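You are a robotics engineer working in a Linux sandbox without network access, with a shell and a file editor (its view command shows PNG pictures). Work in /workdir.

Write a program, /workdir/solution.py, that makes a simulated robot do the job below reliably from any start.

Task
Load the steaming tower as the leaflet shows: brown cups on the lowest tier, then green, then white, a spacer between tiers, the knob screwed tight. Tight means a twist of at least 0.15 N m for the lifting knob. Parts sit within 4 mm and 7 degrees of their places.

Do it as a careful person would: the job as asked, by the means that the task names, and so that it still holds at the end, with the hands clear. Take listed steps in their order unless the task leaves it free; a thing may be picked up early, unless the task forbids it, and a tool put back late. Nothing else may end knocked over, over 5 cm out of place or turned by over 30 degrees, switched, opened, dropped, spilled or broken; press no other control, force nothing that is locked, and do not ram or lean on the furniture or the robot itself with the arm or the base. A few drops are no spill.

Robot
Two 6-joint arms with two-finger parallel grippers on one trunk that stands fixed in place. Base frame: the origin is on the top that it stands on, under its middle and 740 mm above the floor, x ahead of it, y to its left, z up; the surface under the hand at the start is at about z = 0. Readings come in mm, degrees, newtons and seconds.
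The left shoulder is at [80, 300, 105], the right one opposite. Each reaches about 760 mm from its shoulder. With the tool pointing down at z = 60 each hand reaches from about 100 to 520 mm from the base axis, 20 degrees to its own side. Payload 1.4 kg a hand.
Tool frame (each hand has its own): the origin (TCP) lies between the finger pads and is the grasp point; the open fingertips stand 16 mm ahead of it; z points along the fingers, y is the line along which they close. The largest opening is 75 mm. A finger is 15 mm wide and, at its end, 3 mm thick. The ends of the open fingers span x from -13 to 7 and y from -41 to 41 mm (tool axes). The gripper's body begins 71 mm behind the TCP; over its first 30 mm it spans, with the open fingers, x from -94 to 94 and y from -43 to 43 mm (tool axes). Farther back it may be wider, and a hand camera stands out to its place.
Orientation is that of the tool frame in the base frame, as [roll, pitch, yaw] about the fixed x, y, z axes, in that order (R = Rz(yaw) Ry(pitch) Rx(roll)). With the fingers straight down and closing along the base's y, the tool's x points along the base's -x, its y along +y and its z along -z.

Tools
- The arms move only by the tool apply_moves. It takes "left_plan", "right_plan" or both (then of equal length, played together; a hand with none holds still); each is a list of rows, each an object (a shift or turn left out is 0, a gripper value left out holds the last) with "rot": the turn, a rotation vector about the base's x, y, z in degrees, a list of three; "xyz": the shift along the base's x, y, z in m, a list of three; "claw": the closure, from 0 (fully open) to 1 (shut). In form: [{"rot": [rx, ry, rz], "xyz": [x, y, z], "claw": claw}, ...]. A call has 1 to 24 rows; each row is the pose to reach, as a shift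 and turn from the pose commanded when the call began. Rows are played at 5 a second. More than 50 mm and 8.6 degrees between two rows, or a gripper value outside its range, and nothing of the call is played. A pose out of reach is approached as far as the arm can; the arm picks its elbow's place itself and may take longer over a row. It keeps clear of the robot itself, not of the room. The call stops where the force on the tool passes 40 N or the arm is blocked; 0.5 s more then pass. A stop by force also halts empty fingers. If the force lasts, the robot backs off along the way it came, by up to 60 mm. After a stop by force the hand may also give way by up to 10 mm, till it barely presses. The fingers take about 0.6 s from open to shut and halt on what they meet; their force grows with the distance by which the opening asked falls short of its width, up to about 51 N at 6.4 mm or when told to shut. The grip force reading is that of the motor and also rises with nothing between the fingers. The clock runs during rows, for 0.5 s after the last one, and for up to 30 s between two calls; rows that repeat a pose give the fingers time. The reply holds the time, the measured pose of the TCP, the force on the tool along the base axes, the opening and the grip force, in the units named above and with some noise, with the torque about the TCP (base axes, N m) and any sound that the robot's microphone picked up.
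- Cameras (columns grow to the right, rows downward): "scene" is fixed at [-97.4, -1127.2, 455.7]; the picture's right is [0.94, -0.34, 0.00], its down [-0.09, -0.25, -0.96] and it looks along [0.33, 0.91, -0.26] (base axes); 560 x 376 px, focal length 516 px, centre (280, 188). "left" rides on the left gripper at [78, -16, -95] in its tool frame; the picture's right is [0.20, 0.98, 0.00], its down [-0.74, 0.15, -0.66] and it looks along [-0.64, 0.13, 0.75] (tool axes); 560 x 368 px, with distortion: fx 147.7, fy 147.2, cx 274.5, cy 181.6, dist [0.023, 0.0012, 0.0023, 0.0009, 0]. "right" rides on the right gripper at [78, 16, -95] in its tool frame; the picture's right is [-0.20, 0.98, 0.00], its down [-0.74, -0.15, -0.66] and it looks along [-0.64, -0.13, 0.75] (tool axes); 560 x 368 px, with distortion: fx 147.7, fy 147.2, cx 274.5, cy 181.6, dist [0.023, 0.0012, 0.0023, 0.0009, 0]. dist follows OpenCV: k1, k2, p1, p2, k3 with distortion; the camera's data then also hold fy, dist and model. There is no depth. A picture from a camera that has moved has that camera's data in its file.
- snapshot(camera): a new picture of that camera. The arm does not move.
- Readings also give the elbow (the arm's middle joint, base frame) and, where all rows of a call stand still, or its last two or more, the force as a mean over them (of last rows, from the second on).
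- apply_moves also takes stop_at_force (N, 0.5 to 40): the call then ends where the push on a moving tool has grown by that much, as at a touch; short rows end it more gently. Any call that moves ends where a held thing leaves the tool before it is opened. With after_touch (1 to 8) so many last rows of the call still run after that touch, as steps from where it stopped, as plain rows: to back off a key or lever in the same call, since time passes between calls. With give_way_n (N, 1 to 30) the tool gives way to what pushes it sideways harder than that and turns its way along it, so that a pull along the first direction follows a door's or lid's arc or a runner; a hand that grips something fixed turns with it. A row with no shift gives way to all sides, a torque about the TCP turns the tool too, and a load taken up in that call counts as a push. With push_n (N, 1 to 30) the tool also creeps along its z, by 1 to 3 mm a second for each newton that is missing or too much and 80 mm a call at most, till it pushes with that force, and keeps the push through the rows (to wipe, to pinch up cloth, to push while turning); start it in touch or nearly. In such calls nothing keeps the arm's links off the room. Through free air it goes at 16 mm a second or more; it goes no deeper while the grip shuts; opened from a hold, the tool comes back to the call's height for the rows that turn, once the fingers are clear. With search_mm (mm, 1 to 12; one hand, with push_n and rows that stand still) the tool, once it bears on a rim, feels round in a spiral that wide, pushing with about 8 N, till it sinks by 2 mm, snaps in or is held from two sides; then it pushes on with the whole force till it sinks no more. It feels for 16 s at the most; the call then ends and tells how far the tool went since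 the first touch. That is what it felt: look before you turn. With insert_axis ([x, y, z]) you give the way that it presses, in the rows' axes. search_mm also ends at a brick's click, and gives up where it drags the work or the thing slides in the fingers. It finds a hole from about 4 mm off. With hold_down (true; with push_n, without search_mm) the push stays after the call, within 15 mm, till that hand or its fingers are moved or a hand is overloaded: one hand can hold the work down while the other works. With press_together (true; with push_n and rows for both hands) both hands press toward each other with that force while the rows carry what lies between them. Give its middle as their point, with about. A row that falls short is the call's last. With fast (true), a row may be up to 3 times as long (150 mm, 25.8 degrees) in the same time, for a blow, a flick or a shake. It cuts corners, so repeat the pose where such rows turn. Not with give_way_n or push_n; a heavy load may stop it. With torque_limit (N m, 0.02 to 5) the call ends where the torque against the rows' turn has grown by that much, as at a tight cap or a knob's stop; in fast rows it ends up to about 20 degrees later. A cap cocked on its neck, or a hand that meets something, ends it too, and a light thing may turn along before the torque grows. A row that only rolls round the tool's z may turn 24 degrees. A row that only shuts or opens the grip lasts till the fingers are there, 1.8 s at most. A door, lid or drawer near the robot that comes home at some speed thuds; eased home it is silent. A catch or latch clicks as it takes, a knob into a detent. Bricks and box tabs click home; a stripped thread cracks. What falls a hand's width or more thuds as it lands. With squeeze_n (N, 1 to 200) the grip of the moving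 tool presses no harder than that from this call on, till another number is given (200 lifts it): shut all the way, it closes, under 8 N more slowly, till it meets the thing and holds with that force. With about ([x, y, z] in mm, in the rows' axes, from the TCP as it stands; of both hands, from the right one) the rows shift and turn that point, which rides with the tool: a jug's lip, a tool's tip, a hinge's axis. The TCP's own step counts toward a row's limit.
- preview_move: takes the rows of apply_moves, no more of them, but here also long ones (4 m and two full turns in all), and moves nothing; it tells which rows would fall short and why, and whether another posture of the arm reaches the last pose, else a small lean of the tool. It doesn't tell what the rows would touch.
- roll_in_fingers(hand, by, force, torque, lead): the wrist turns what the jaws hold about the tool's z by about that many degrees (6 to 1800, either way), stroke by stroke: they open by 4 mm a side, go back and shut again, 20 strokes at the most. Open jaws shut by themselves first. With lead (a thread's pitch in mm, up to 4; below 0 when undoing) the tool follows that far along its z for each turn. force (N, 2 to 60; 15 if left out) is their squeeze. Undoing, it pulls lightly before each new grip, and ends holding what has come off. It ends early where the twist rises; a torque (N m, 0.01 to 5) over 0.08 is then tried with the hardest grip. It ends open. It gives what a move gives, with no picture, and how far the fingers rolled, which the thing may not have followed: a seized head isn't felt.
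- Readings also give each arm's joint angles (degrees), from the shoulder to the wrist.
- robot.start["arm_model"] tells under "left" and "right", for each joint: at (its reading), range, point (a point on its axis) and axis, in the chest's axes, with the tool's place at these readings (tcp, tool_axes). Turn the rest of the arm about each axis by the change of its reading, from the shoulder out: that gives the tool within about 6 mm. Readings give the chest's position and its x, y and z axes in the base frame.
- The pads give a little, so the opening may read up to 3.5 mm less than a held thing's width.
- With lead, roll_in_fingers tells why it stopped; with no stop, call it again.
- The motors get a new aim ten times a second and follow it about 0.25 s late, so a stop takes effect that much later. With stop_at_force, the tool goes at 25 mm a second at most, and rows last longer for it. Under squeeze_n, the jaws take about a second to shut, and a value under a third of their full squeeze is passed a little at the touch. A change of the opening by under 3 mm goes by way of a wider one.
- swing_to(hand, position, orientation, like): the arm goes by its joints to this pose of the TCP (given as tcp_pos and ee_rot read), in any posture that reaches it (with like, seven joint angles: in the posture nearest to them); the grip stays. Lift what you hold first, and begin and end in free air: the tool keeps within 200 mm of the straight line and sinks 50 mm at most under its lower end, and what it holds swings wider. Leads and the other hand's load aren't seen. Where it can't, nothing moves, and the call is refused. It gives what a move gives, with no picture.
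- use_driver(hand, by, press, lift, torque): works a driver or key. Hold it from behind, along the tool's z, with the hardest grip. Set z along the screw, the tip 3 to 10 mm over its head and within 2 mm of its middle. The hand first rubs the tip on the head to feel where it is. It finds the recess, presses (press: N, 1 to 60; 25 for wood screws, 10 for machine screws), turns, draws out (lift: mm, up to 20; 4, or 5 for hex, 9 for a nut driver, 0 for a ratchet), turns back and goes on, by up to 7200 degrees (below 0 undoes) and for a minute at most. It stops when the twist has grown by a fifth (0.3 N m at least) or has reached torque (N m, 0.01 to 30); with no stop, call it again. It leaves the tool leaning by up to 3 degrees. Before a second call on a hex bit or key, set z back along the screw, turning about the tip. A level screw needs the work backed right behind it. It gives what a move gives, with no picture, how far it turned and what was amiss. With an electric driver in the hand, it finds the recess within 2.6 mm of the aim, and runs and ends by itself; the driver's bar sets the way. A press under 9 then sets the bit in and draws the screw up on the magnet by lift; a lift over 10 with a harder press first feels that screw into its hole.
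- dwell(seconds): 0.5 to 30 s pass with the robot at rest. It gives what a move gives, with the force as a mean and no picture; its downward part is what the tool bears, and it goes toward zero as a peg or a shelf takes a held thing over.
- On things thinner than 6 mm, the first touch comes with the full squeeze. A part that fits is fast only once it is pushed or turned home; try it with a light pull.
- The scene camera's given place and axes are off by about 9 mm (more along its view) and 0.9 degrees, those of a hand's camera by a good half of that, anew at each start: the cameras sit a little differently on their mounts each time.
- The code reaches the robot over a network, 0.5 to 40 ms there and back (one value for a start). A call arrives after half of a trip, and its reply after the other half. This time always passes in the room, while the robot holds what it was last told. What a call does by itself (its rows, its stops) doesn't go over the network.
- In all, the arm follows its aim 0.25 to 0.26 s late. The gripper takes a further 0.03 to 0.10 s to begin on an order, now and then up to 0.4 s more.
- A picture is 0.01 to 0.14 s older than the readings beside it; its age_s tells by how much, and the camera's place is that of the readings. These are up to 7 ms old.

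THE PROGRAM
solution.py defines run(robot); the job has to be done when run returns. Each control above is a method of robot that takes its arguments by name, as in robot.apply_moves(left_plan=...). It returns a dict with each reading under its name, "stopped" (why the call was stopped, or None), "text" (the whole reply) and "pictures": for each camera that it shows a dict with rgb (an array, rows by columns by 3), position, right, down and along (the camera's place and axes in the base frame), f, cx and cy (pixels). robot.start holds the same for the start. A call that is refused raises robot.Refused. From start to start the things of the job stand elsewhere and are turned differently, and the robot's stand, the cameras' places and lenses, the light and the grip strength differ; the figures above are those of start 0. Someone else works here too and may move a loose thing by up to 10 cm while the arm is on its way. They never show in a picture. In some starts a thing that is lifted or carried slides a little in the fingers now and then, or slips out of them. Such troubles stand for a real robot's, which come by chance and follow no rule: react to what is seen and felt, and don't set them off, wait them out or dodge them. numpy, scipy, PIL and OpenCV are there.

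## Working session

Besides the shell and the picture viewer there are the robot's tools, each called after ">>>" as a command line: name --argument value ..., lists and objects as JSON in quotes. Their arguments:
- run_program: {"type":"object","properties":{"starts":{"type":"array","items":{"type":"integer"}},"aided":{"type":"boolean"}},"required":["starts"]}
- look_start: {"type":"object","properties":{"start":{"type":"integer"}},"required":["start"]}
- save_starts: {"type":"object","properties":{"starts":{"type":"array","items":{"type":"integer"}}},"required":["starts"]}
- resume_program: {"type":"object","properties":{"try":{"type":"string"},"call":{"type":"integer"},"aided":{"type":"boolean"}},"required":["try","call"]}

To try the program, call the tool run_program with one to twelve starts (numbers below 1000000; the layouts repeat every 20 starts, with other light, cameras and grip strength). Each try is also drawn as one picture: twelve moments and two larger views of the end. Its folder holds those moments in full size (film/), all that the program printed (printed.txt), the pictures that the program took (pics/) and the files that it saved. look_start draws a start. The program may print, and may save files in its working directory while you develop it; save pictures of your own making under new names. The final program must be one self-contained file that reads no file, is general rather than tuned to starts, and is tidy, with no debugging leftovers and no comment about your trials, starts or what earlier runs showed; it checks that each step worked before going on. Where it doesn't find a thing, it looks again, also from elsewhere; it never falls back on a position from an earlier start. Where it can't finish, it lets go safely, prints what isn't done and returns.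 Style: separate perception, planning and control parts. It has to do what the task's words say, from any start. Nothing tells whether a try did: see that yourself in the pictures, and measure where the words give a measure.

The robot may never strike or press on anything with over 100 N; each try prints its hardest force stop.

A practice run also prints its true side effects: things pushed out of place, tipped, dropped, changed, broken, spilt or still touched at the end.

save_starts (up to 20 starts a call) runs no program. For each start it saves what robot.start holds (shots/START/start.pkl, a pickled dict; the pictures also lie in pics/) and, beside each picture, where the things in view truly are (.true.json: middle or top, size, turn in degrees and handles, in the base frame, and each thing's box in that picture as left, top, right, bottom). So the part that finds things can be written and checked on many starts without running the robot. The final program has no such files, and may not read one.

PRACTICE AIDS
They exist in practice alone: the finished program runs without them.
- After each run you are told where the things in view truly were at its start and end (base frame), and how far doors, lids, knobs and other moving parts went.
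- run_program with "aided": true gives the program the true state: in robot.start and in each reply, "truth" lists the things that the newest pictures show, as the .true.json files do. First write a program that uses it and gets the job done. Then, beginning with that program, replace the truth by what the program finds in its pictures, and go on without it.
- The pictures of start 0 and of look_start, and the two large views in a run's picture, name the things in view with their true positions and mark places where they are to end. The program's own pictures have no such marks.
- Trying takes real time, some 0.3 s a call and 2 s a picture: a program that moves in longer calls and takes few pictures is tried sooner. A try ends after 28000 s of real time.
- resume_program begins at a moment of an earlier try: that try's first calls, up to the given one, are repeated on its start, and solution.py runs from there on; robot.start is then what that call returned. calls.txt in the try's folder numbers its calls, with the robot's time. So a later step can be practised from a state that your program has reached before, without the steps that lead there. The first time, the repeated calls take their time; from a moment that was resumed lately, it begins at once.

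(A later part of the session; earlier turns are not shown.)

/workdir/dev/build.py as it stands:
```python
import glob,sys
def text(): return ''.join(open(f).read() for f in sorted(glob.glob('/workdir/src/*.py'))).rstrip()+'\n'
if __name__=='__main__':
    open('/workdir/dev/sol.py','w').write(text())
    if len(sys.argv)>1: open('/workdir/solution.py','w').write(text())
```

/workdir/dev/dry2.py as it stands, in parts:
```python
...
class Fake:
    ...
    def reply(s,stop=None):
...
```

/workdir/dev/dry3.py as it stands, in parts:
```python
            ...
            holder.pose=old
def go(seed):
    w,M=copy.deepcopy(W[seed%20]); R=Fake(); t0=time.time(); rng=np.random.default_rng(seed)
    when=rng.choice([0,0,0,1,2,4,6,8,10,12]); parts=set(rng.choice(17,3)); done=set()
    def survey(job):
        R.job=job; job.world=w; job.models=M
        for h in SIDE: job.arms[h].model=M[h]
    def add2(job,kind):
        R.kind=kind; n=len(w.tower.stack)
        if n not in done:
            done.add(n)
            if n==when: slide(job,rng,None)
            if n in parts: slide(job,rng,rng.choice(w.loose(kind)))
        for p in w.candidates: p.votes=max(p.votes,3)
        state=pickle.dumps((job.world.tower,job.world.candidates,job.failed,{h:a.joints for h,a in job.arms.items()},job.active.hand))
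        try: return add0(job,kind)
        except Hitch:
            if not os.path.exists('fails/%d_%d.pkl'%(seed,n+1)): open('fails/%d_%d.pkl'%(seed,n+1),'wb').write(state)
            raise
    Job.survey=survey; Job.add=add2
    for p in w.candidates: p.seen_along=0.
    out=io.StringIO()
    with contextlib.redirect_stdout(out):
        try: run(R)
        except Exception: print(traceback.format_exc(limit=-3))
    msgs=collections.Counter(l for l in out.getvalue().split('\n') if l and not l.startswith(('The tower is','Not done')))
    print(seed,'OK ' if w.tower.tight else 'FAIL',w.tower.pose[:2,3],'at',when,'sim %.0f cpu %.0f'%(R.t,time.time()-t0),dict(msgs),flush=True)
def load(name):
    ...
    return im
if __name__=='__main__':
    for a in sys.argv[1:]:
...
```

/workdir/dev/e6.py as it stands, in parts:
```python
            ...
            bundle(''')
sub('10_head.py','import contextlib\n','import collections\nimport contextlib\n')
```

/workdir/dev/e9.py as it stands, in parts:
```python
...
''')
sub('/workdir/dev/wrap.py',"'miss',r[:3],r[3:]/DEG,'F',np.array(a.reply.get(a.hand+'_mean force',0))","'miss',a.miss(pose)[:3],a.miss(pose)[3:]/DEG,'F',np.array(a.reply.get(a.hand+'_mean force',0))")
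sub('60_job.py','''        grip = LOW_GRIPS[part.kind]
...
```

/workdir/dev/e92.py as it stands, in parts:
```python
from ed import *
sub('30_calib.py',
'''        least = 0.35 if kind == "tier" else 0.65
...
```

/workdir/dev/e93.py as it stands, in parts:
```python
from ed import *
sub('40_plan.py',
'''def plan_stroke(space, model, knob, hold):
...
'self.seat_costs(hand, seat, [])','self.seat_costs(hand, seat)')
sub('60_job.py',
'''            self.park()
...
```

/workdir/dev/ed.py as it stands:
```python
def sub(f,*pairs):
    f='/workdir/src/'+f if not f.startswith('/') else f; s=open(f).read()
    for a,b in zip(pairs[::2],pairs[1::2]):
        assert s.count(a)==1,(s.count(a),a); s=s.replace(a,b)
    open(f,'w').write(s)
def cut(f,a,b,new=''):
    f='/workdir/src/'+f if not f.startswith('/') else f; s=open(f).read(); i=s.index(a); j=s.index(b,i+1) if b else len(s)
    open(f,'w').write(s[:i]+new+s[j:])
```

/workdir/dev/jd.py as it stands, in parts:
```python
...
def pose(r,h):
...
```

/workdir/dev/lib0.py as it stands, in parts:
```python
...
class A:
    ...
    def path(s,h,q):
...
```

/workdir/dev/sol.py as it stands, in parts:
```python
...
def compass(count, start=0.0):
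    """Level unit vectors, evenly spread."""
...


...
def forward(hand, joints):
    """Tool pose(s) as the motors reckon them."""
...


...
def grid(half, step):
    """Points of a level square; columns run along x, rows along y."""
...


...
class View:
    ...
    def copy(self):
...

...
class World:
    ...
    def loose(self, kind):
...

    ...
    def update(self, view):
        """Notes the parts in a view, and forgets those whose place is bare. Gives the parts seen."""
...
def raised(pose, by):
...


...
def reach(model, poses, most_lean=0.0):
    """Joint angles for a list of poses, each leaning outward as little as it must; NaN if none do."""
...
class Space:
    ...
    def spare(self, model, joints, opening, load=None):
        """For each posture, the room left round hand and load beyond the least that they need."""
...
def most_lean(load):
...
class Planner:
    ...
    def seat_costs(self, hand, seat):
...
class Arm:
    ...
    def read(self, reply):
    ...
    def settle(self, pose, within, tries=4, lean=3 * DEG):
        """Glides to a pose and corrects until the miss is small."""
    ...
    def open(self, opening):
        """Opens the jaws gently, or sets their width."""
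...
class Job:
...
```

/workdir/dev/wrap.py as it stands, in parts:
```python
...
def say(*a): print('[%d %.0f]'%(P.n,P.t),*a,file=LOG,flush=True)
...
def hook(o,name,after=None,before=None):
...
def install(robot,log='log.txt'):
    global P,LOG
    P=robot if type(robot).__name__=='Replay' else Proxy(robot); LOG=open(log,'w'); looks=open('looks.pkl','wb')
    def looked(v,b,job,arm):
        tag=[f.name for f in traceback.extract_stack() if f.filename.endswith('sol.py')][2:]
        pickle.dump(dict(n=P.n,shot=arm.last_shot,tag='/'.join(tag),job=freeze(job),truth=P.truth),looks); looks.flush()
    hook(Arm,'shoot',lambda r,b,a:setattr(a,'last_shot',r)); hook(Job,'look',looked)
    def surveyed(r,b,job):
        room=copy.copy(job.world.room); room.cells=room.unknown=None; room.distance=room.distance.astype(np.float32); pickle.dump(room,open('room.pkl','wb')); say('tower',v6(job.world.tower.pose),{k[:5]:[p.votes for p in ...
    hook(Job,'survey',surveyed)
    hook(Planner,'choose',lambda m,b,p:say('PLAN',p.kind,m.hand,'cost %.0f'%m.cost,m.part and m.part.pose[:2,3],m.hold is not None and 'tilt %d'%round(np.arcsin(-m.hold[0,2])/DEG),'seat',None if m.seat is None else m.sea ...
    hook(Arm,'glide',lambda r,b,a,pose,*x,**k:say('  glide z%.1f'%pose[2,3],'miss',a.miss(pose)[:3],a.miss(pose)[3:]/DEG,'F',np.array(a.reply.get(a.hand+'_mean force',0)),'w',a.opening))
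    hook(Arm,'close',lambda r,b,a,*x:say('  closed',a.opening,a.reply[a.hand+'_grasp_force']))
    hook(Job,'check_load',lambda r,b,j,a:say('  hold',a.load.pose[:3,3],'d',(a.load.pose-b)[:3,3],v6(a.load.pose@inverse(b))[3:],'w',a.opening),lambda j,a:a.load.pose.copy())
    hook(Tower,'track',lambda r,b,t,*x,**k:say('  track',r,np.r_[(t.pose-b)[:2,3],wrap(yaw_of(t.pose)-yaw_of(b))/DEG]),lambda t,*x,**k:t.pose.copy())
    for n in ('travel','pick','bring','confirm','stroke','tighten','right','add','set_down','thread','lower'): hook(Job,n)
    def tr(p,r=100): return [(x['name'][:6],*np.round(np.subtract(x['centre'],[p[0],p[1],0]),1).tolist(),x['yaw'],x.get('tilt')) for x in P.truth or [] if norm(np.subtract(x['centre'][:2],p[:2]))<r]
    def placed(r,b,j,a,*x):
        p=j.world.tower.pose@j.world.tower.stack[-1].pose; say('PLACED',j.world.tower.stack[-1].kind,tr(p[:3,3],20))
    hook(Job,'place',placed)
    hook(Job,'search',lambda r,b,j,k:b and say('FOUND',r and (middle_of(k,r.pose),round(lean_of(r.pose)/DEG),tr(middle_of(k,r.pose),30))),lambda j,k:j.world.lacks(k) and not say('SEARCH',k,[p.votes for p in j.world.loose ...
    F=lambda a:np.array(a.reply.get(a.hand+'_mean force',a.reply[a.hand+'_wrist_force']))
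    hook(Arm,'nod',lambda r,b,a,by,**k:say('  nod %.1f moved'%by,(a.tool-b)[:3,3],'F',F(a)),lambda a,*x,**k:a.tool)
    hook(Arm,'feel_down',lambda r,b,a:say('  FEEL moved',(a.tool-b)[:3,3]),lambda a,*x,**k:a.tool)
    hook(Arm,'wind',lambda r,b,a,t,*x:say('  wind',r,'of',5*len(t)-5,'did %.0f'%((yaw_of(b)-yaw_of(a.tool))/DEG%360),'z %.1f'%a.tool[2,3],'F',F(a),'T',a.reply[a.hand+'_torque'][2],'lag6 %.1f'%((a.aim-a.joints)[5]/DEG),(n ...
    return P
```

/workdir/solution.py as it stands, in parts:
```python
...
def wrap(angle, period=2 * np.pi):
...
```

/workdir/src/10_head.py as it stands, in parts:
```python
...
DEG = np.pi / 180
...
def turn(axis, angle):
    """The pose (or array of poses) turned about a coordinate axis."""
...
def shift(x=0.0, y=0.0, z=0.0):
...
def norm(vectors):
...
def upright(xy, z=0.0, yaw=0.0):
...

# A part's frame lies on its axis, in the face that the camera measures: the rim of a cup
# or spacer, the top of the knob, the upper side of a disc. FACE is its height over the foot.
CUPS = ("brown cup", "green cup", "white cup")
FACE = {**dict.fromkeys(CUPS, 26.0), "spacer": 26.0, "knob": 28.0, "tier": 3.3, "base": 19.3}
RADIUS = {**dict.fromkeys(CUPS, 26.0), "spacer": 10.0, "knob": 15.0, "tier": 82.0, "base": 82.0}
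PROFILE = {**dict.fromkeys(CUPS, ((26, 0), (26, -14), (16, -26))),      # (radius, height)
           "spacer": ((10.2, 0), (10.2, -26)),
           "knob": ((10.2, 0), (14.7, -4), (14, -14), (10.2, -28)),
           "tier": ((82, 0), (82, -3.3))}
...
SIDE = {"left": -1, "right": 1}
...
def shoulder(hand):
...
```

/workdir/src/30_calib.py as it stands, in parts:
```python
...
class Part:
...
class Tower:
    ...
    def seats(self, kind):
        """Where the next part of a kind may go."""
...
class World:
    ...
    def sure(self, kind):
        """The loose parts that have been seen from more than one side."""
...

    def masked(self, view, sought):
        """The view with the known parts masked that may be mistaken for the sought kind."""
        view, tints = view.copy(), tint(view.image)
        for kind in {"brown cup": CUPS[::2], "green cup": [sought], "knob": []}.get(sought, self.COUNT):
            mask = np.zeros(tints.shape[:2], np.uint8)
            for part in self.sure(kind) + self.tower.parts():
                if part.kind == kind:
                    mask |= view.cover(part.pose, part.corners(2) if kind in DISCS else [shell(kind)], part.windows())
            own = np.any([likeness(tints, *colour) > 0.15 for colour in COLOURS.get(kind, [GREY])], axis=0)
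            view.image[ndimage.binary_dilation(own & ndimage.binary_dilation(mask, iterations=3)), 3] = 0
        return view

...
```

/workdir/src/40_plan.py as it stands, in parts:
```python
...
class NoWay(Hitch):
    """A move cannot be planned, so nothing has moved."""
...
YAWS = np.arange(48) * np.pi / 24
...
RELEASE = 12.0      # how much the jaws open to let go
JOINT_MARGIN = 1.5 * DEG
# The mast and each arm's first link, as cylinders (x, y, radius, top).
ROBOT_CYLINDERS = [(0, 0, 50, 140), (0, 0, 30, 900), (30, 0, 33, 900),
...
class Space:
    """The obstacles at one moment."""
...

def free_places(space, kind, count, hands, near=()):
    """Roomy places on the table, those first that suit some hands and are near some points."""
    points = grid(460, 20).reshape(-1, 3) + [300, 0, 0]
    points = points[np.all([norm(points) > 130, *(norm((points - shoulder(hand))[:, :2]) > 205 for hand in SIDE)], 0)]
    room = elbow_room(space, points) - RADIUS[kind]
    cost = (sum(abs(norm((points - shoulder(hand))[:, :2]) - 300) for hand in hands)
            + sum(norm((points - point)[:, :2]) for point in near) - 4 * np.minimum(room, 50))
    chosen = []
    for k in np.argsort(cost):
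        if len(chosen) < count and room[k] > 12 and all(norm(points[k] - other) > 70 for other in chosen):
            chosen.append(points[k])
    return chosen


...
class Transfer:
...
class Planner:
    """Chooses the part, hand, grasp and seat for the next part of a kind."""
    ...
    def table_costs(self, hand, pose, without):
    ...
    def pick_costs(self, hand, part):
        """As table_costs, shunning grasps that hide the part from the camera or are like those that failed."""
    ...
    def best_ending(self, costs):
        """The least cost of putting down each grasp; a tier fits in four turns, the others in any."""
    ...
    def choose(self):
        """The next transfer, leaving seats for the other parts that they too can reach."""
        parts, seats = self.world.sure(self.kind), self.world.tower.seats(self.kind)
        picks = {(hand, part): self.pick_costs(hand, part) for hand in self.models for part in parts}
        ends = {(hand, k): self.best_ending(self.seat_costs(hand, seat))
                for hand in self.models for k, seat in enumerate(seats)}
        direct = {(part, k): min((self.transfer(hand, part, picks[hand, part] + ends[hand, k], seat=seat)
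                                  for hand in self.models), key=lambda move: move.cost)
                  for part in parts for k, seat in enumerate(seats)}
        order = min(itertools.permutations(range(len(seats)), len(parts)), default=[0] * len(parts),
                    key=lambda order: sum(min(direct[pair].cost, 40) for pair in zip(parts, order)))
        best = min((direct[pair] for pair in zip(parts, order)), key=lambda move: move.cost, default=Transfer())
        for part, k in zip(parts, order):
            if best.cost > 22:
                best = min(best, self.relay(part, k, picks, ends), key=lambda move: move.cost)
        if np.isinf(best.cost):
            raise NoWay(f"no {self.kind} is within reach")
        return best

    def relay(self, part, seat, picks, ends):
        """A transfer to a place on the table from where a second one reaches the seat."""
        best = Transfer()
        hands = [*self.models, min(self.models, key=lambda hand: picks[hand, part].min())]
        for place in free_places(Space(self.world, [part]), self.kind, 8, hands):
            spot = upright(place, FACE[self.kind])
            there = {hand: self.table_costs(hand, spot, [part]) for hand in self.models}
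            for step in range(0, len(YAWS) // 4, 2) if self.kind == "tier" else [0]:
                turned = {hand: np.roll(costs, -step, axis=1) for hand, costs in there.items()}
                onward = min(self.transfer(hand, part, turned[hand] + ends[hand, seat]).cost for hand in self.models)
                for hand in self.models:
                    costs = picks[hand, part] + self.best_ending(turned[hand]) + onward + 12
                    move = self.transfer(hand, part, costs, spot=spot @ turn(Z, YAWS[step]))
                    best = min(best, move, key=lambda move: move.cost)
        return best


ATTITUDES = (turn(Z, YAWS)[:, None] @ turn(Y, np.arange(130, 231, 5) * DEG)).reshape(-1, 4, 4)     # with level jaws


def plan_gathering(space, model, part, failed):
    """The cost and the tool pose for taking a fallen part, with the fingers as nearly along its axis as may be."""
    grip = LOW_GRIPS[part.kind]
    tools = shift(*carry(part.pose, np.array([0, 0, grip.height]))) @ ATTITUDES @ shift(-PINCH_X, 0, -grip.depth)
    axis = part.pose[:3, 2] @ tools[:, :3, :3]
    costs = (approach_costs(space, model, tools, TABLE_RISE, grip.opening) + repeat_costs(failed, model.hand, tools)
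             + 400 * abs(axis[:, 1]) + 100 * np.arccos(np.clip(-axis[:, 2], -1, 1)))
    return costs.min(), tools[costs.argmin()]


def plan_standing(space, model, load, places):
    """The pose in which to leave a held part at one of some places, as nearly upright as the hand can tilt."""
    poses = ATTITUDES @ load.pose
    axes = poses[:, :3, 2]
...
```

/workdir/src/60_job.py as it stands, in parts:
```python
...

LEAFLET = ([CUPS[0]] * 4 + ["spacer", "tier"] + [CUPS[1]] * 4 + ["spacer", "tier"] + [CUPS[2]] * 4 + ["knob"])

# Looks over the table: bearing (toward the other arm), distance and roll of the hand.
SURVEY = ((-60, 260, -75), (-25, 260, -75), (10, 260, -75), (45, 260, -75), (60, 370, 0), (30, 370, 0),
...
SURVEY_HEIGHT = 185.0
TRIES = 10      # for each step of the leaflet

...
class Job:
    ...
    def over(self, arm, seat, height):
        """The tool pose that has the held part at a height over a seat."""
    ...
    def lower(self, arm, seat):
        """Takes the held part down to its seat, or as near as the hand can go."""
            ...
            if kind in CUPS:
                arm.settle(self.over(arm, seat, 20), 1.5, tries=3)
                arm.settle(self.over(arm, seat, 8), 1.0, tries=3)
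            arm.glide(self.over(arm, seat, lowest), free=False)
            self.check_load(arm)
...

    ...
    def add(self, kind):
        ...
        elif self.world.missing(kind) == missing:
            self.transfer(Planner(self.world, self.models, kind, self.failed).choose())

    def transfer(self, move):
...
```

View /workdir/v/a.png

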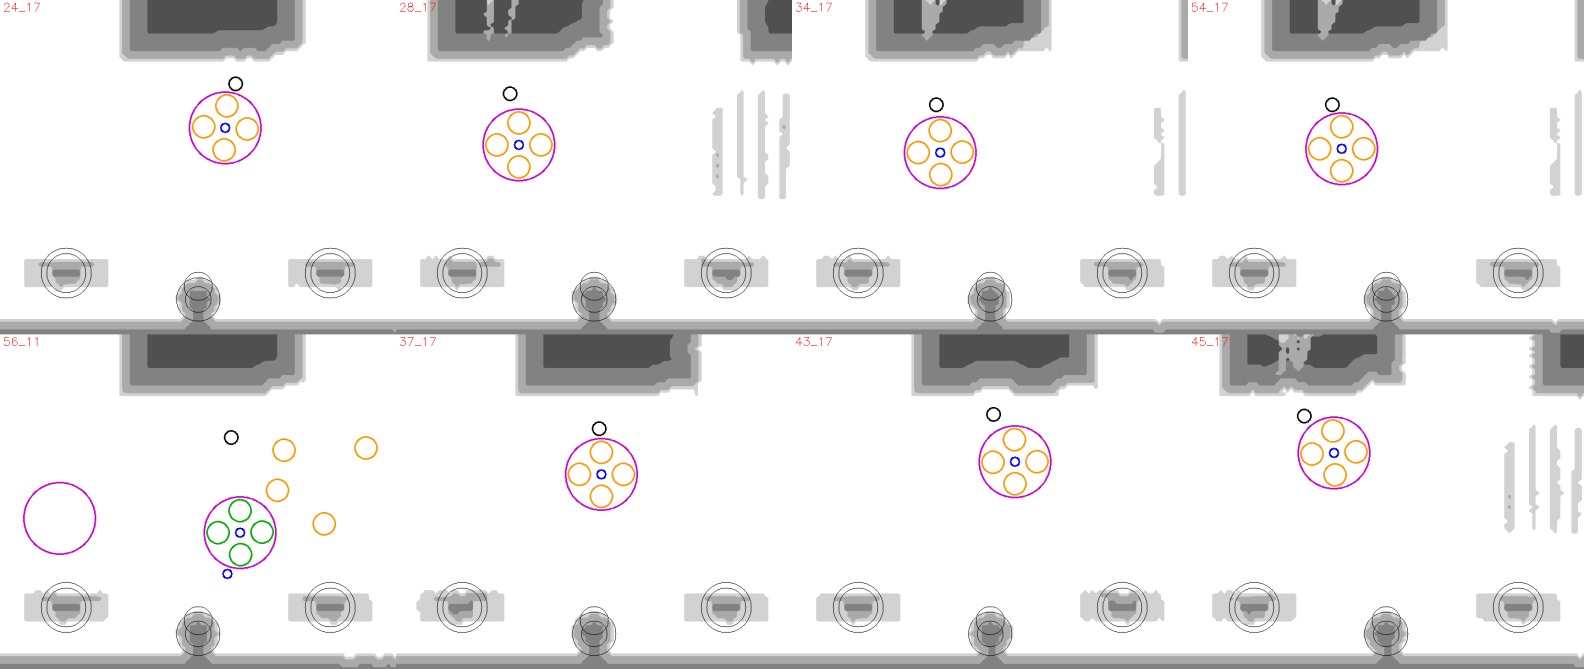

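```bash
cd /workdir/dev; python - <<'E'
from ed import *
sub('60_job.py','''LEAFLET = ([CUPS[0]] * 4 + ["spacer", "tier"] + [CUPS[1]] * 4 + ["spacer", "tier"] + [CUPS[2]] * 4 + ["knob"])

''','','''            self.transfer(Planner(self.world, self.models, kind, self.failed).choose())
''','''            clearing = kind == "tier" and plan_clearing(self.world, self.models, self.failed)
            self.transfer(clearing or Planner(self.world, self.models, kind, self.failed).choose())
''')
sub('10_head.py','''# A part's frame lies on its axis, in the face that the camera measures: the rim of a cup
# or spacer, the top of the knob, the upper side of a disc. FACE is its height over the foot.
CUPS = ("brown cup", "green cup", "white cup")
''','''CUPS = ("brown cup", "green cup", "white cup")
LEAFLET = [CUPS[0]] * 4 + ["spacer", "tier"] + [CUPS[1]] * 4 + ["spacer", "tier"] + [CUPS[2]] * 4 + ["knob"]

# A part's frame lies on its axis, in the face that the camera measures: the rim of a cup
# or spacer, the top of the knob, the upper side of a disc. FACE is its height over the foot.
''')
sub('30_calib.py','''    def masked(self, view, sought):
''','''    def foresee(self, kind):
        """The world as it will be when the last part of a kind is due."""
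        future = copy.copy(self)
        tower = future.tower = copy.deepcopy(self.tower)
        while kind in LEAFLET[len(tower.stack) + 1:]:
            due = LEAFLET[len(tower.stack)]
            tower.stack.append(Part(due, tower.seats(due)[0]))
        return future

    def masked(self, view, sought):
''')
cut('40_plan.py','''        for part, k in zip(parts, order):
            if best.cost > 22:''','''ATTITUDES =''','''        for part, k in zip(parts, order):
            if best.cost > 22:
                relay = self.relay(part, {hand: picks[hand, part] for hand in self.models},
                                   {hand: ends[hand, k] for hand in self.models})
                best = min(best, relay, key=lambda move: move.cost)
        if np.isinf(best.cost):
            raise NoWay(f"no {self.kind} is within reach")
        return best

    def relay(self, part, picks, ends, aloof=0.0):
        """A transfer to a place on the table, so far from the tower, from where a second one reaches the seat."""
        best = Transfer()
        hands = [*self.models, min(self.models, key=lambda hand: picks[hand].min())]
        for place in free_places(Space(self.world, [part]), self.kind, 8, hands, aloof=aloof):
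            spot = upright(place, FACE[self.kind])
            there = {hand: self.table_costs(hand, spot, [part]) for hand in self.models}
            for step in range(0, len(YAWS) // 4, 2) if self.kind == "tier" else [0]:
                turned = {hand: np.roll(costs, -step, axis=1) for hand, costs in there.items()}
                onward = min(self.transfer(hand, part, turned[hand] + ends[hand]).cost for hand in self.models)
                for hand in self.models:
                    costs = picks[hand] + self.best_ending(turned[hand]) + onward + 12
                    move = self.transfer(hand, part, costs, spot=spot @ turn(Z, YAWS[step]))
                    best = min(best, move, key=lambda move: move.cost)
        return best

    def is_hemmed_in(self, part):
        """Whether a part stands so near the tower that no hand can safely get down to it."""
        way = (self.world.tower.pose - part.pose)[:2, 3]
        nearer = shift(*5 * way / norm(way)) @ part.pose
        return (norm(way) < HAND_ROOM + RADIUS[self.kind]
                and all(np.isinf(self.table_costs(hand, nearer, [part]).min()) for hand in self.models))


def plan_clearing(world, models, failed):
    """A transfer that takes a part away before the growing tower hems it in; None if there is none."""
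    for kind in dict.fromkeys(LEAFLET):
        now, later = Planner(world, models, kind, failed), Planner(world.foresee(kind), models, kind)
        for part in filter(later.is_hemmed_in, world.sure(kind)):
            picks = {hand: now.pick_costs(hand, part) for hand in models}
            move = now.relay(part, picks, dict.fromkeys(models, 0.0), HAND_ROOM)
            if np.isfinite(move.cost):
                return move
    return None


''')
sub('40_plan.py','''def free_places(space, kind, count, hands, near=()):
    """Roomy places on the table, those first that suit some hands and are near some points."""
    points = grid(460, 20).reshape(-1, 3) + [300, 0, 0]
    points = points[np.all([norm(points) > 130, *(norm((points - shoulder(hand))[:, :2]) > 205 for hand in SIDE)], 0)]
''','''def free_places(space, kind, count, hands, near=(), aloof=0.0):
    """Roomy places on the table, so far from the post, those first that suit some hands and are near some points."""
    points = grid(460, 20).reshape(-1, 3) + [300, 0, 0]
    for centre, least in ((0, 130), (space.post, aloof + RADIUS[kind]), *((shoulder(hand), 205) for hand in SIDE)):
        points = points[norm((points - centre)[:, :2]) > least]
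''','''JOINT_MARGIN = 1.5 * DEG
''','''HAND_ROOM = 135.0   # from the post: beyond this, the tower does not keep a hand from a part
JOINT_MARGIN = 1.5 * DEG
''')
E
python build.py; python unused.py; export OMP_NUM_THREADS=1 OPENBLAS_NUM_THREADS=1
python - <<'E'
s=open('dry3.py').read()
s=s.replace("def go(seed):","""clear0=sol.plan_clearing
def clear(*a):
    m=clear0(*a)
    if m: print('CLEAR',m.part.kind,m.part.pose[:2,3],m.spot[:2,3],round(m.cost))
    return m
sol.plan_clearing=clear
def go(seed):""")
open('dry3.py','w').write(s)
E
cat d3a.out d3b.out | wc -l; python dry3.py 24 28 34 54 > d3c.out 2>&1 & python dry3.py 56 37 43 45; wait; cat d3c.out
```

```text
def run
57
56 OK  [229.7 -95.8] at 1 sim 533 cpu 61 {'CLEAR spacer [135.3 -66.5] [140.  20.] 17': 1}
37 OK  [361.9 -16.4] at 0 sim 558 cpu 57 {'CLEAR knob [465.6 -12.2] [180. 120.] 17': 1}
43 OK  [390.1 -56.6] at 4 sim 507 cpu 53 {'CLEAR knob [498.3  -8.1] [180. 120.] 18': 1}
45 FAIL [410.5 118.2] at 12 sim 527 cpu 88 {'Step 17: no knob is within reach.': 10}
24 OK  [389.  -62.5] at 1 sim 545 cpu 60 {'CLEAR knob [489.1 -85.2] [140.   0.] 18': 1}
28 OK  [350.3 170.2] at 6 sim 621 cpu 73 {'CLEAR knob [466.6 190.4] [360. 320.] 26': 1}
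34 FAIL [333.7 112.8] at 0 sim 514 cpu 92 {'Step 17: no knob is within reach.': 10}
54 OK  [342.  100.7] at 1 sim 589 cpu 61 {'CLEAR knob [441.7 122.4] [140.   0.] 14': 1}
```

```bash
cd /workdir/dev; cat > t60.py <<'E'
from dry3 import *
w,M,failed,joints,hand=load(sys.argv[1]); kind=LEAFLET[len(w.tower.stack)]
P=Planner(w,M,kind)
for part in w.loose(kind):
  print(part.pose[:2,3],P.is_hemmed_in(part))
  for h in M:
    print(h,'pick',P.pick_costs(h,part).min(1))
    for s in w.tower.seats(kind): print(h,'seat',(w.tower.pose@s)[:3,3],P.seat_costs(h,s).min(1))
w.tower.stack=w.tower.stack[:5]
print(plan_clearing(w,M,[]))
E
python t60.py 34_17; python - <<'E'
import numpy as np
rng=np.random.default_rng(34); print(rng.choice([0,0,0,1,2,4,6,8,10,12]),rng.choice(17,3))
E
```

```text
[441.7 122.4] False
left pick [inf inf inf inf inf inf inf inf inf inf inf inf inf inf]
left seat [333.7 112.8 147. ] [14.  14.  13.5 13.4 13.2 16.4  3.9  4.4  4.3  4.   4.1  4.1  4.   4.1]
right pick [inf inf inf inf inf inf inf inf inf inf inf inf inf inf]
right seat [333.7 112.8 147. ] [17.9 20.4  inf  inf  inf  inf  inf  inf  inf  inf 14.7  8.2  5.8  5.2]
None
0 [ 0  2 14]
```

```bash
cd /workdir/dev; python - <<'E'
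from ed import *
cut('40_plan.py','''    def is_hemmed_in(self, part):''','''def plan_clearing''','''    def is_hemmed_in(self, part):
        """Whether a part stands so near the tower that, were it a little off, no hand could get down to it."""
        def is_lost(off):
            return all(np.isinf(self.table_costs(hand, shift(*off) @ part.pose, [part]).min()) for hand in self.models)

        near = norm((self.world.tower.pose - part.pose)[:2, 3]) < HAND_ROOM + RADIUS[self.kind]
        return near and any(map(is_lost, 6 * compass(4)))


''')
E
python build.py; export OMP_NUM_THREADS=1 OPENBLAS_NUM_THREADS=1; rm fails/*; (nohup python dry3.py 34 60:120:2 > d3a.out 2>&1 &); (nohup python dry3.py 61:120:2 > d3b.out 2>&1 &); sleep 570
```

```text
(no output)
```

```bash
sleep 575
```

```text
(no output)
```

```bash
sleep 575; cd /workdir/dev; cat d3a.out d3b.out | wc -l;  cat d3a.out d3b.out | grep -v "{}"
```

```text
54
34 OK  [333.7 112.8] at 0 sim 612 cpu 72 {'CLEAR knob [441.7 122.4] [140.   0.] 13': 1}
68 OK  [358.3 191. ] at 2 sim 637 cpu 72 {'CLEAR knob [466.6 190.4] [220. 120.] 15': 1}
72 OK  [300.2 151. ] at 12 sim 640 cpu 70 {'Step 16: a pose is out of reach.': 1}
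74 OK  [305.2 111.9] at 0 sim 573 cpu 55 {'CLEAR spacer [236.1 182.1] [140.   0.] 14': 1}
76 OK  [232.8 -56.5] at 4 sim 547 cpu 64 {'CLEAR spacer [135.3 -66.5] [140.  60.] 16': 1, 'Step 6: no clear way was found.': 1}
84 OK  [303.9   9.3] at 6 sim 535 cpu 55 {'Step 10: no clear way was found.': 1}
92 OK  [311.6 171.9] at 2 sim 591 cpu 57 {'Step 16: a pose is out of reach.': 2}
100 OK  [258.1 148. ] at 8 sim 659 cpu 77 {'Step 16: a pose is out of reach.': 2}
104 OK  [249.5 -31.9] at 8 sim 502 cpu 85 {'Step 10: no clear way was found.': 1}
106 OK  [270.4 144.9] at 4 sim 572 cpu 91 {'Step 9: no clear way was found.': 1}
87 FAIL [ 266.3 -195.6] at 6 sim 381 cpu 68 {'Step 16: no white cup is within reach.': 10}
97 OK  [355.9 -10.1] at 0 sim 541 cpu 49 {'CLEAR knob [465.6 -12.2] [ 240. -120.] 16': 1}
113 OK  [179.5  23.2] at 0 sim 526 cpu 89 {'Step 5: no clear way was found.': 1}
```

```bash
cd /workdir/dev; python t60.py 87_16 | head -8; python t59.py 87_16 72_16 92_16 100_16 84_10 104_10 106_9 113_5; cat > t61.py <<'E'
"""Replays a saved hitch state of the dry run and shows where it was raised."""
from dry3 import *
def again(name):
    w,M,failed,joints,hand=load(name); R=Fake(); R.q=joints; R.cmd={h:forward(h,joints[h]) for h in SIDE}; R.w={h:64. for h in SIDE}; R.start.update(R.reply())
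    job=R.job=Job(R); job.world,job.models,job.failed=w,M,failed
    for h in SIDE: job.arms[h].model=M[h]
    job.active=job.arms[hand]; R.kind=LEAFLET[len(w.tower.stack)]
    try: add0(job,R.kind); print(name,'fine')
    except Hitch as e:
        tb=e.__traceback__; fr=[]
        while tb: fr.append(tb); tb=tb.tb_next
        print(name,e,[(t.tb_frame.f_code.co_name,t.tb_lineno) for t in fr[1:]])
        L=fr[-1].tb_frame.f_locals
        if 'first' in L:
            u=np.array([DEG,1,1,DEG,DEG,DEG]); print('   ',L['model'].hand,L['first']/u,L['last']/u,L['start'][:3,3],L['goal'][:3,3],w.tower.pose[:2,3],L['load'] and L['load'].kind,
               L['space'].spare(L['model'],reach(L['model'],np.array([L['start'],L['goal']]),most_lean(L['load'])),L['opening'],L['load']))
        return L
if __name__=='__main__':
    for n in sys.argv[1:]: again(n)
E
python t61.py 72_16 92_16 100_16 76_6 84_10 104_10 106_9 113_5
```

```text
[ 148.2 -259.9] True
left pick [inf inf inf inf inf inf inf inf inf inf inf inf inf inf]
left seat [ 216.3 -195.9  119.3] [inf inf inf inf inf inf inf inf inf inf inf inf inf inf]
right pick [inf inf inf inf inf inf inf inf inf inf inf inf inf inf]
right seat [ 216.3 -195.9  119.3] [12.3 11.9 11.5 10.7 10.2  9.6 10.5 11.3  inf  inf  inf  inf  inf  inf]
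Transfer(cost=np.float64(18.540498190480328), hand='right', part=Part(kind='white cup', pose=array([[   1. ,    0. ,    0. ,  148.2],
       [   0. ,    1. ,    0. , -259.9],
       [   0. ,    0. ,    1. ,   26. ],
87_16 [(array([ 148.2, -259.9]), 26)]
72_16 [(array([ 342.1, -227.5]), 273)]
92_16 [(array([ 422., -185.]), 266)]
100_16 [(array([ 369.4, -338.6]), 391)]
84_10 [(array([ 588.2, -353.8]), 353)]
104_10 [(array([ 588.2, -353.8]), 359)]
106_9 [(array([506.7, -86.6]), 223), (array([ 540.6, -202.9]), 332)]
113_5 [(array([314.9, 171.7]), 109), (array([261.4, 179.2]), 84)]
72_16 a pose is out of reach [('add', 2316), ('transfer', 2326), ('place', 2250), ('lower', 2230), ('settle', 1868), ('glide', 1862), ('posture', 1845)]
92_16 a pose is out of reach [('add', 2316), ('transfer', 2326), ('place', 2250), ('lower', 2230), ('settle', 1868), ('glide', 1862), ('posture', 1845)]
100_16 a pose is out of reach [('add', 2316), ('transfer', 2326), ('place', 2250), ('lower', 2230), ('settle', 1868), ('glide', 1862), ('posture', 1845)]
CLEAR spacer [135.3 -66.5] [140.  60.] 16
76_6 no clear way was found [('add', 2316), ('transfer', 2324), ('set_down', 2167), ('travel', 2071), ('plan_route', 1403)]
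    left [-78.9 373.7  74.4  86.5  14.6   0. ] [-71.6 249.5  79.4   4.2  14.5  -0. ] [132.  -66.7  74.4] [138.7  63.2  79.4] [232.8 -56.5] spacer [ 9.9 40. ]
84_10 no clear way was found [('add', 2316), ('transfer', 2326), ('place', 2242), ('bring', 2191), ('travel', 2071), ('plan_route', 1403)]
    right [  -6.   530.    76.3 -121.6  -20.4   -0.1] [ 55.7 435.5 121.7  98.7 -20.4  -0.1] [ 587.1 -355.5   76.3] [305.3  59.8 121.7] [303.9   9.3] green cup [42.9 11. ]
104_10 no clear way was found [('add', 2316), ('transfer', 2326), ('place', 2242), ('bring', 2191), ('travel', 2071), ('plan_route', 1403)]
    right [  -6.   530.    76.3 -121.6  -20.4   -0.1] [ 59.1 371.7 121.7  80.4 -20.4  -0.1] [ 587.1 -355.5   76.3] [251.1  18.9 121.7] [249.5 -31.9] green cup [42.9 15.5]
106_9 no clear way was found [('add', 2316), ('transfer', 2326), ('place', 2242), ('bring', 2191), ('travel', 2071), ('plan_route', 1403)]
    right [  25.4  494.7   76.8 -122.9  -15.2   -0.9] [ 70.3 474.2 122.1 115.4 -15.2  -0.9] [506.8 -87.6  76.8] [219.9 146.4 122.1] [270.4 144.9] green cup [43.   8.9]
113_5 no clear way was found [('add', 2316), ('transfer', 2321), ('pick', 2113), ('travel', 2071), ('plan_route', 1403)]
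    left [-75.9 289.1  71.1 -18.7 -20.4   0.8] [-31.  231.5  69.4   1.   15.    0. ] [130.2  19.6  71.1] [258.5 180.9  69.4] [179.5  23.2] None [ 0.4 23.4]
```

View /workdir/v/a.png

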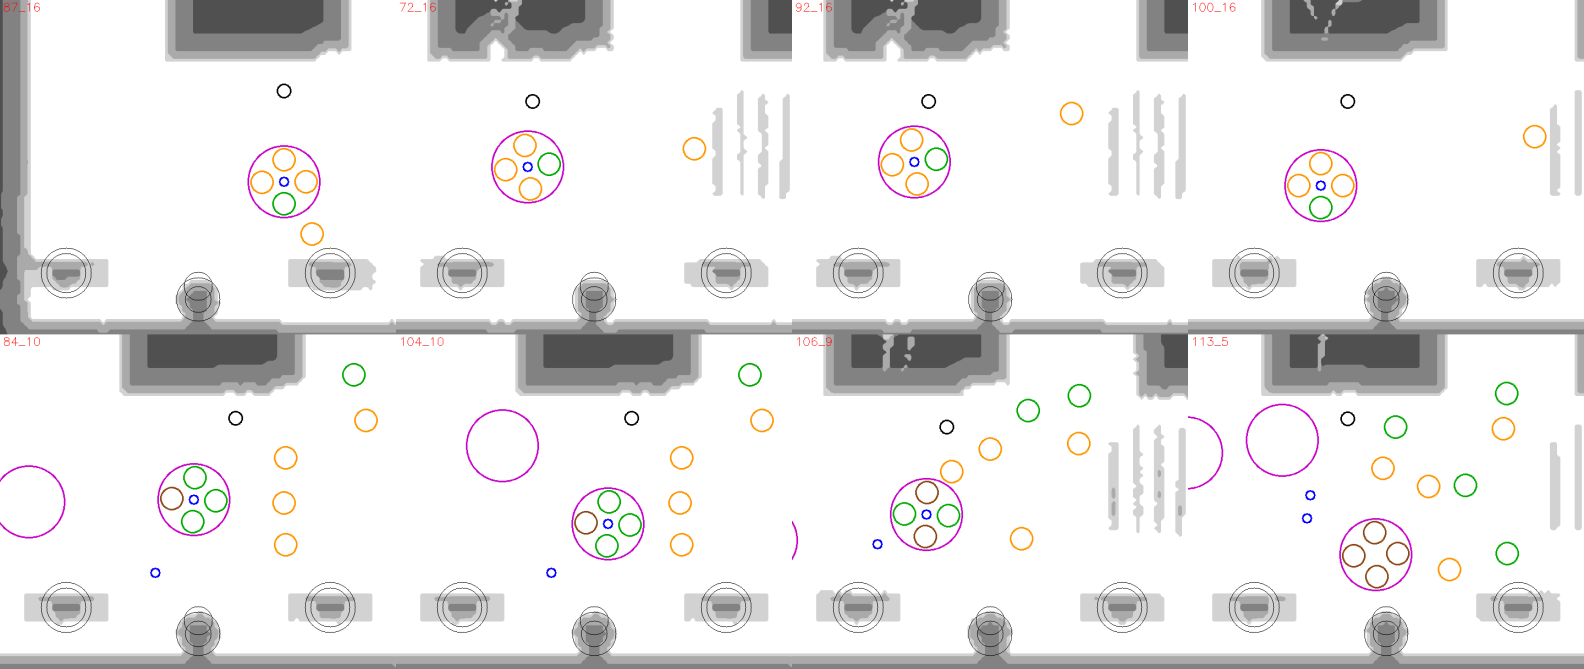

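```bash
cd /workdir/dev; python - <<'E'
from ed import *
sub('60_job.py','''                arm.settle(self.over(arm, seat, 20), 1.5, tries=3)
                arm.settle(self.over(arm, seat, 8), 1.0, tries=3)
''','''                arm.settle(self.over(arm, seat, 20), 1.5, tries=3, lean=10 * DEG)
                arm.settle(self.over(arm, seat, 8), 1.0, tries=3, lean=6 * DEG)
''')
E
python build.py; ls ../runs | cut -c1-3 | uniq -c | tr '\n' ' '; for f in ../runs/0{19,20,21}*/log.txt; do grep -B2 -A0 "left the fingers" $f | cut -c1-130 | sed "s|^|$(basename $(dirname $f)) |" | grep -v STOPPED; grep "FOUND (" $f | cut -c1-150; done
```

```text
      1 002       3 003       2 004       1 005      10 006       3 007       2 008       1 009       3 010       3 011       3 012      12 013      12 014       6 015       6 016      10 017       5 018      11 019      12 020      12 021      12 022 019_start209 [221 356]   closed 51.4 10.4
019_start209 [224 360] HITCH in glide the green cup has left the fingers
019_start214 [201 328]   glide z23.4 miss [-1.   0.1 -0.5] [-0.5  0.4  0.1] F [-0.5  0.2  0.9] w 43.6
019_start214 [203 329]   closed 23.1 49.9
019_start214 [205 331] HITCH in glide the tier has left the fingers
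[456 638] FOUND (array([ 360.1, -153.3,  100.1]), 3, [('bean c', 2.9, 2.3, 20.0, -84.0, 0), ('pandan', 3.9, 2.3, 63.0, -53.0, 0)])
020_start222 [65 116]   closed 51.1 11.9
020_start222 [68 119] HITCH in glide the brown cup has left the fingers
020_start223 [454 630] SOUND heard: thud
020_start223 [455 630] HITCH in travel the white cup has left the fingers
[484 693] FOUND (array([ 356.5, -295.4,   13. ]), 180, [('shrimp', -0.5, 1.4, 13.0, -71.0, 180)])
020_start224 [189 290] SOUND heard: thud
020_start224 [190 291] HITCH in travel the tier has left the fingers
020_start228 [103 181]   hold [-1.1  0.   4.7] d [ 0.  0. -0.] [0. 0. 0.] w 47.6
020_start228 [105 182] HITCH in travel the brown cup has left the fingers
020_start229 [357 530]   closed 23.0 51.0
020_start229 [360 533] HITCH in glide the tier has left the fingers
021_start221 [306 435]   closed 21.1 26.0
021_start221 [309 438] HITCH in glide the spacer has left the fingers
[318 451] FOUND (array([251.3, -32.7,  10.2]), 90, [('tier s', -4.3, -3.3, 10.0, -106.0, 90)])
[340 501] FOUND (array([225.3, -45.3,  10.2]), 90, [('tier s', -3.3, -4.7, 10.0, -150.0, 90)])
[362 548] FOUND (array([225.6, -44. ,  10.2]), 90, [('tier s', -3.6, -4.0, 10.0, -143.0, 90)])
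021_start228 [348 535]   hold [0.2 0.  5.2] d [0. 0. 0.] [ 0. -0.  0.] w 19.5
021_start228 [350 538] HITCH in travel the spacer has left the fingers
021_start228 --
021_start228 [426 724]   closed 19.9 19.6
021_start228 [428 727] HITCH in glide the spacer has left the fingers
[366 575] FOUND (array([186.7, 130.1,  10.2]), 90, [('tier s', 0.3, -1.1, 10.0, -145.0, 90)])
[393 643] FOUND (array([229.6,  -7.9,  10.2]), 90, [('tier s', -0.6, 0.9, 10.0, 170.0, 90)])
[420 709] FOUND (array([127.4,  21.4,  10.2]), 90, [('tier s', -1.4, 0.6, 10.0, -98.0, 90)])
[438 748] FOUND (array([149.8,  50. ,  10.2]), 90, [('tier s', -0.8, -0.0, 10.0, 91.0, 90)])
```

```bash
cd /workdir/dev; python - <<'E'
from ed import *
sub('60_job.py','TRIES = 10 ','TRIES = 16 ')
sub('/workdir/dev/wrap.py',"    hook(Arm,'glide',","    hook(sol,'plan_clearing',lambda m,b,*a:m and say('CLEAR',m.part.kind,m.hand,m.part.pose[:2,3],m.spot[:2,3],'cost %.0f'%m.cost))\n    hook(Arm,'glide',")
E
python build.py; cat > devclear.py <<'E'
import sys, traceback; sys.path.insert(0,'/workdir/dev')
import wrap, sol
def run(robot):
    todo={'knob'}|{['spacer','white cup','green cup','tier'][int(robot.start['pictures']['left']['rgb'].sum())%4]}
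    f=sol.Planner.is_hemmed_in
    def g(p,part):
        if p.kind in todo: todo.remove(p.kind); return True
        return f(p,part)
    sol.Planner.is_hemmed_in=g
    try: sol.run(wrap.install(robot))
    except Exception as e:
        wrap.LOG.write(traceback.format_exc()); wrap.LOG.flush(); raise SystemExit('crash: %r'%e)
E
cp devclear.py ../solution.py; rm -rf ../runs/00* ../runs/01[0-6]*; df -h . | tail -1
```

```text
/dev/vda        252G   18G   64G  22% /
```

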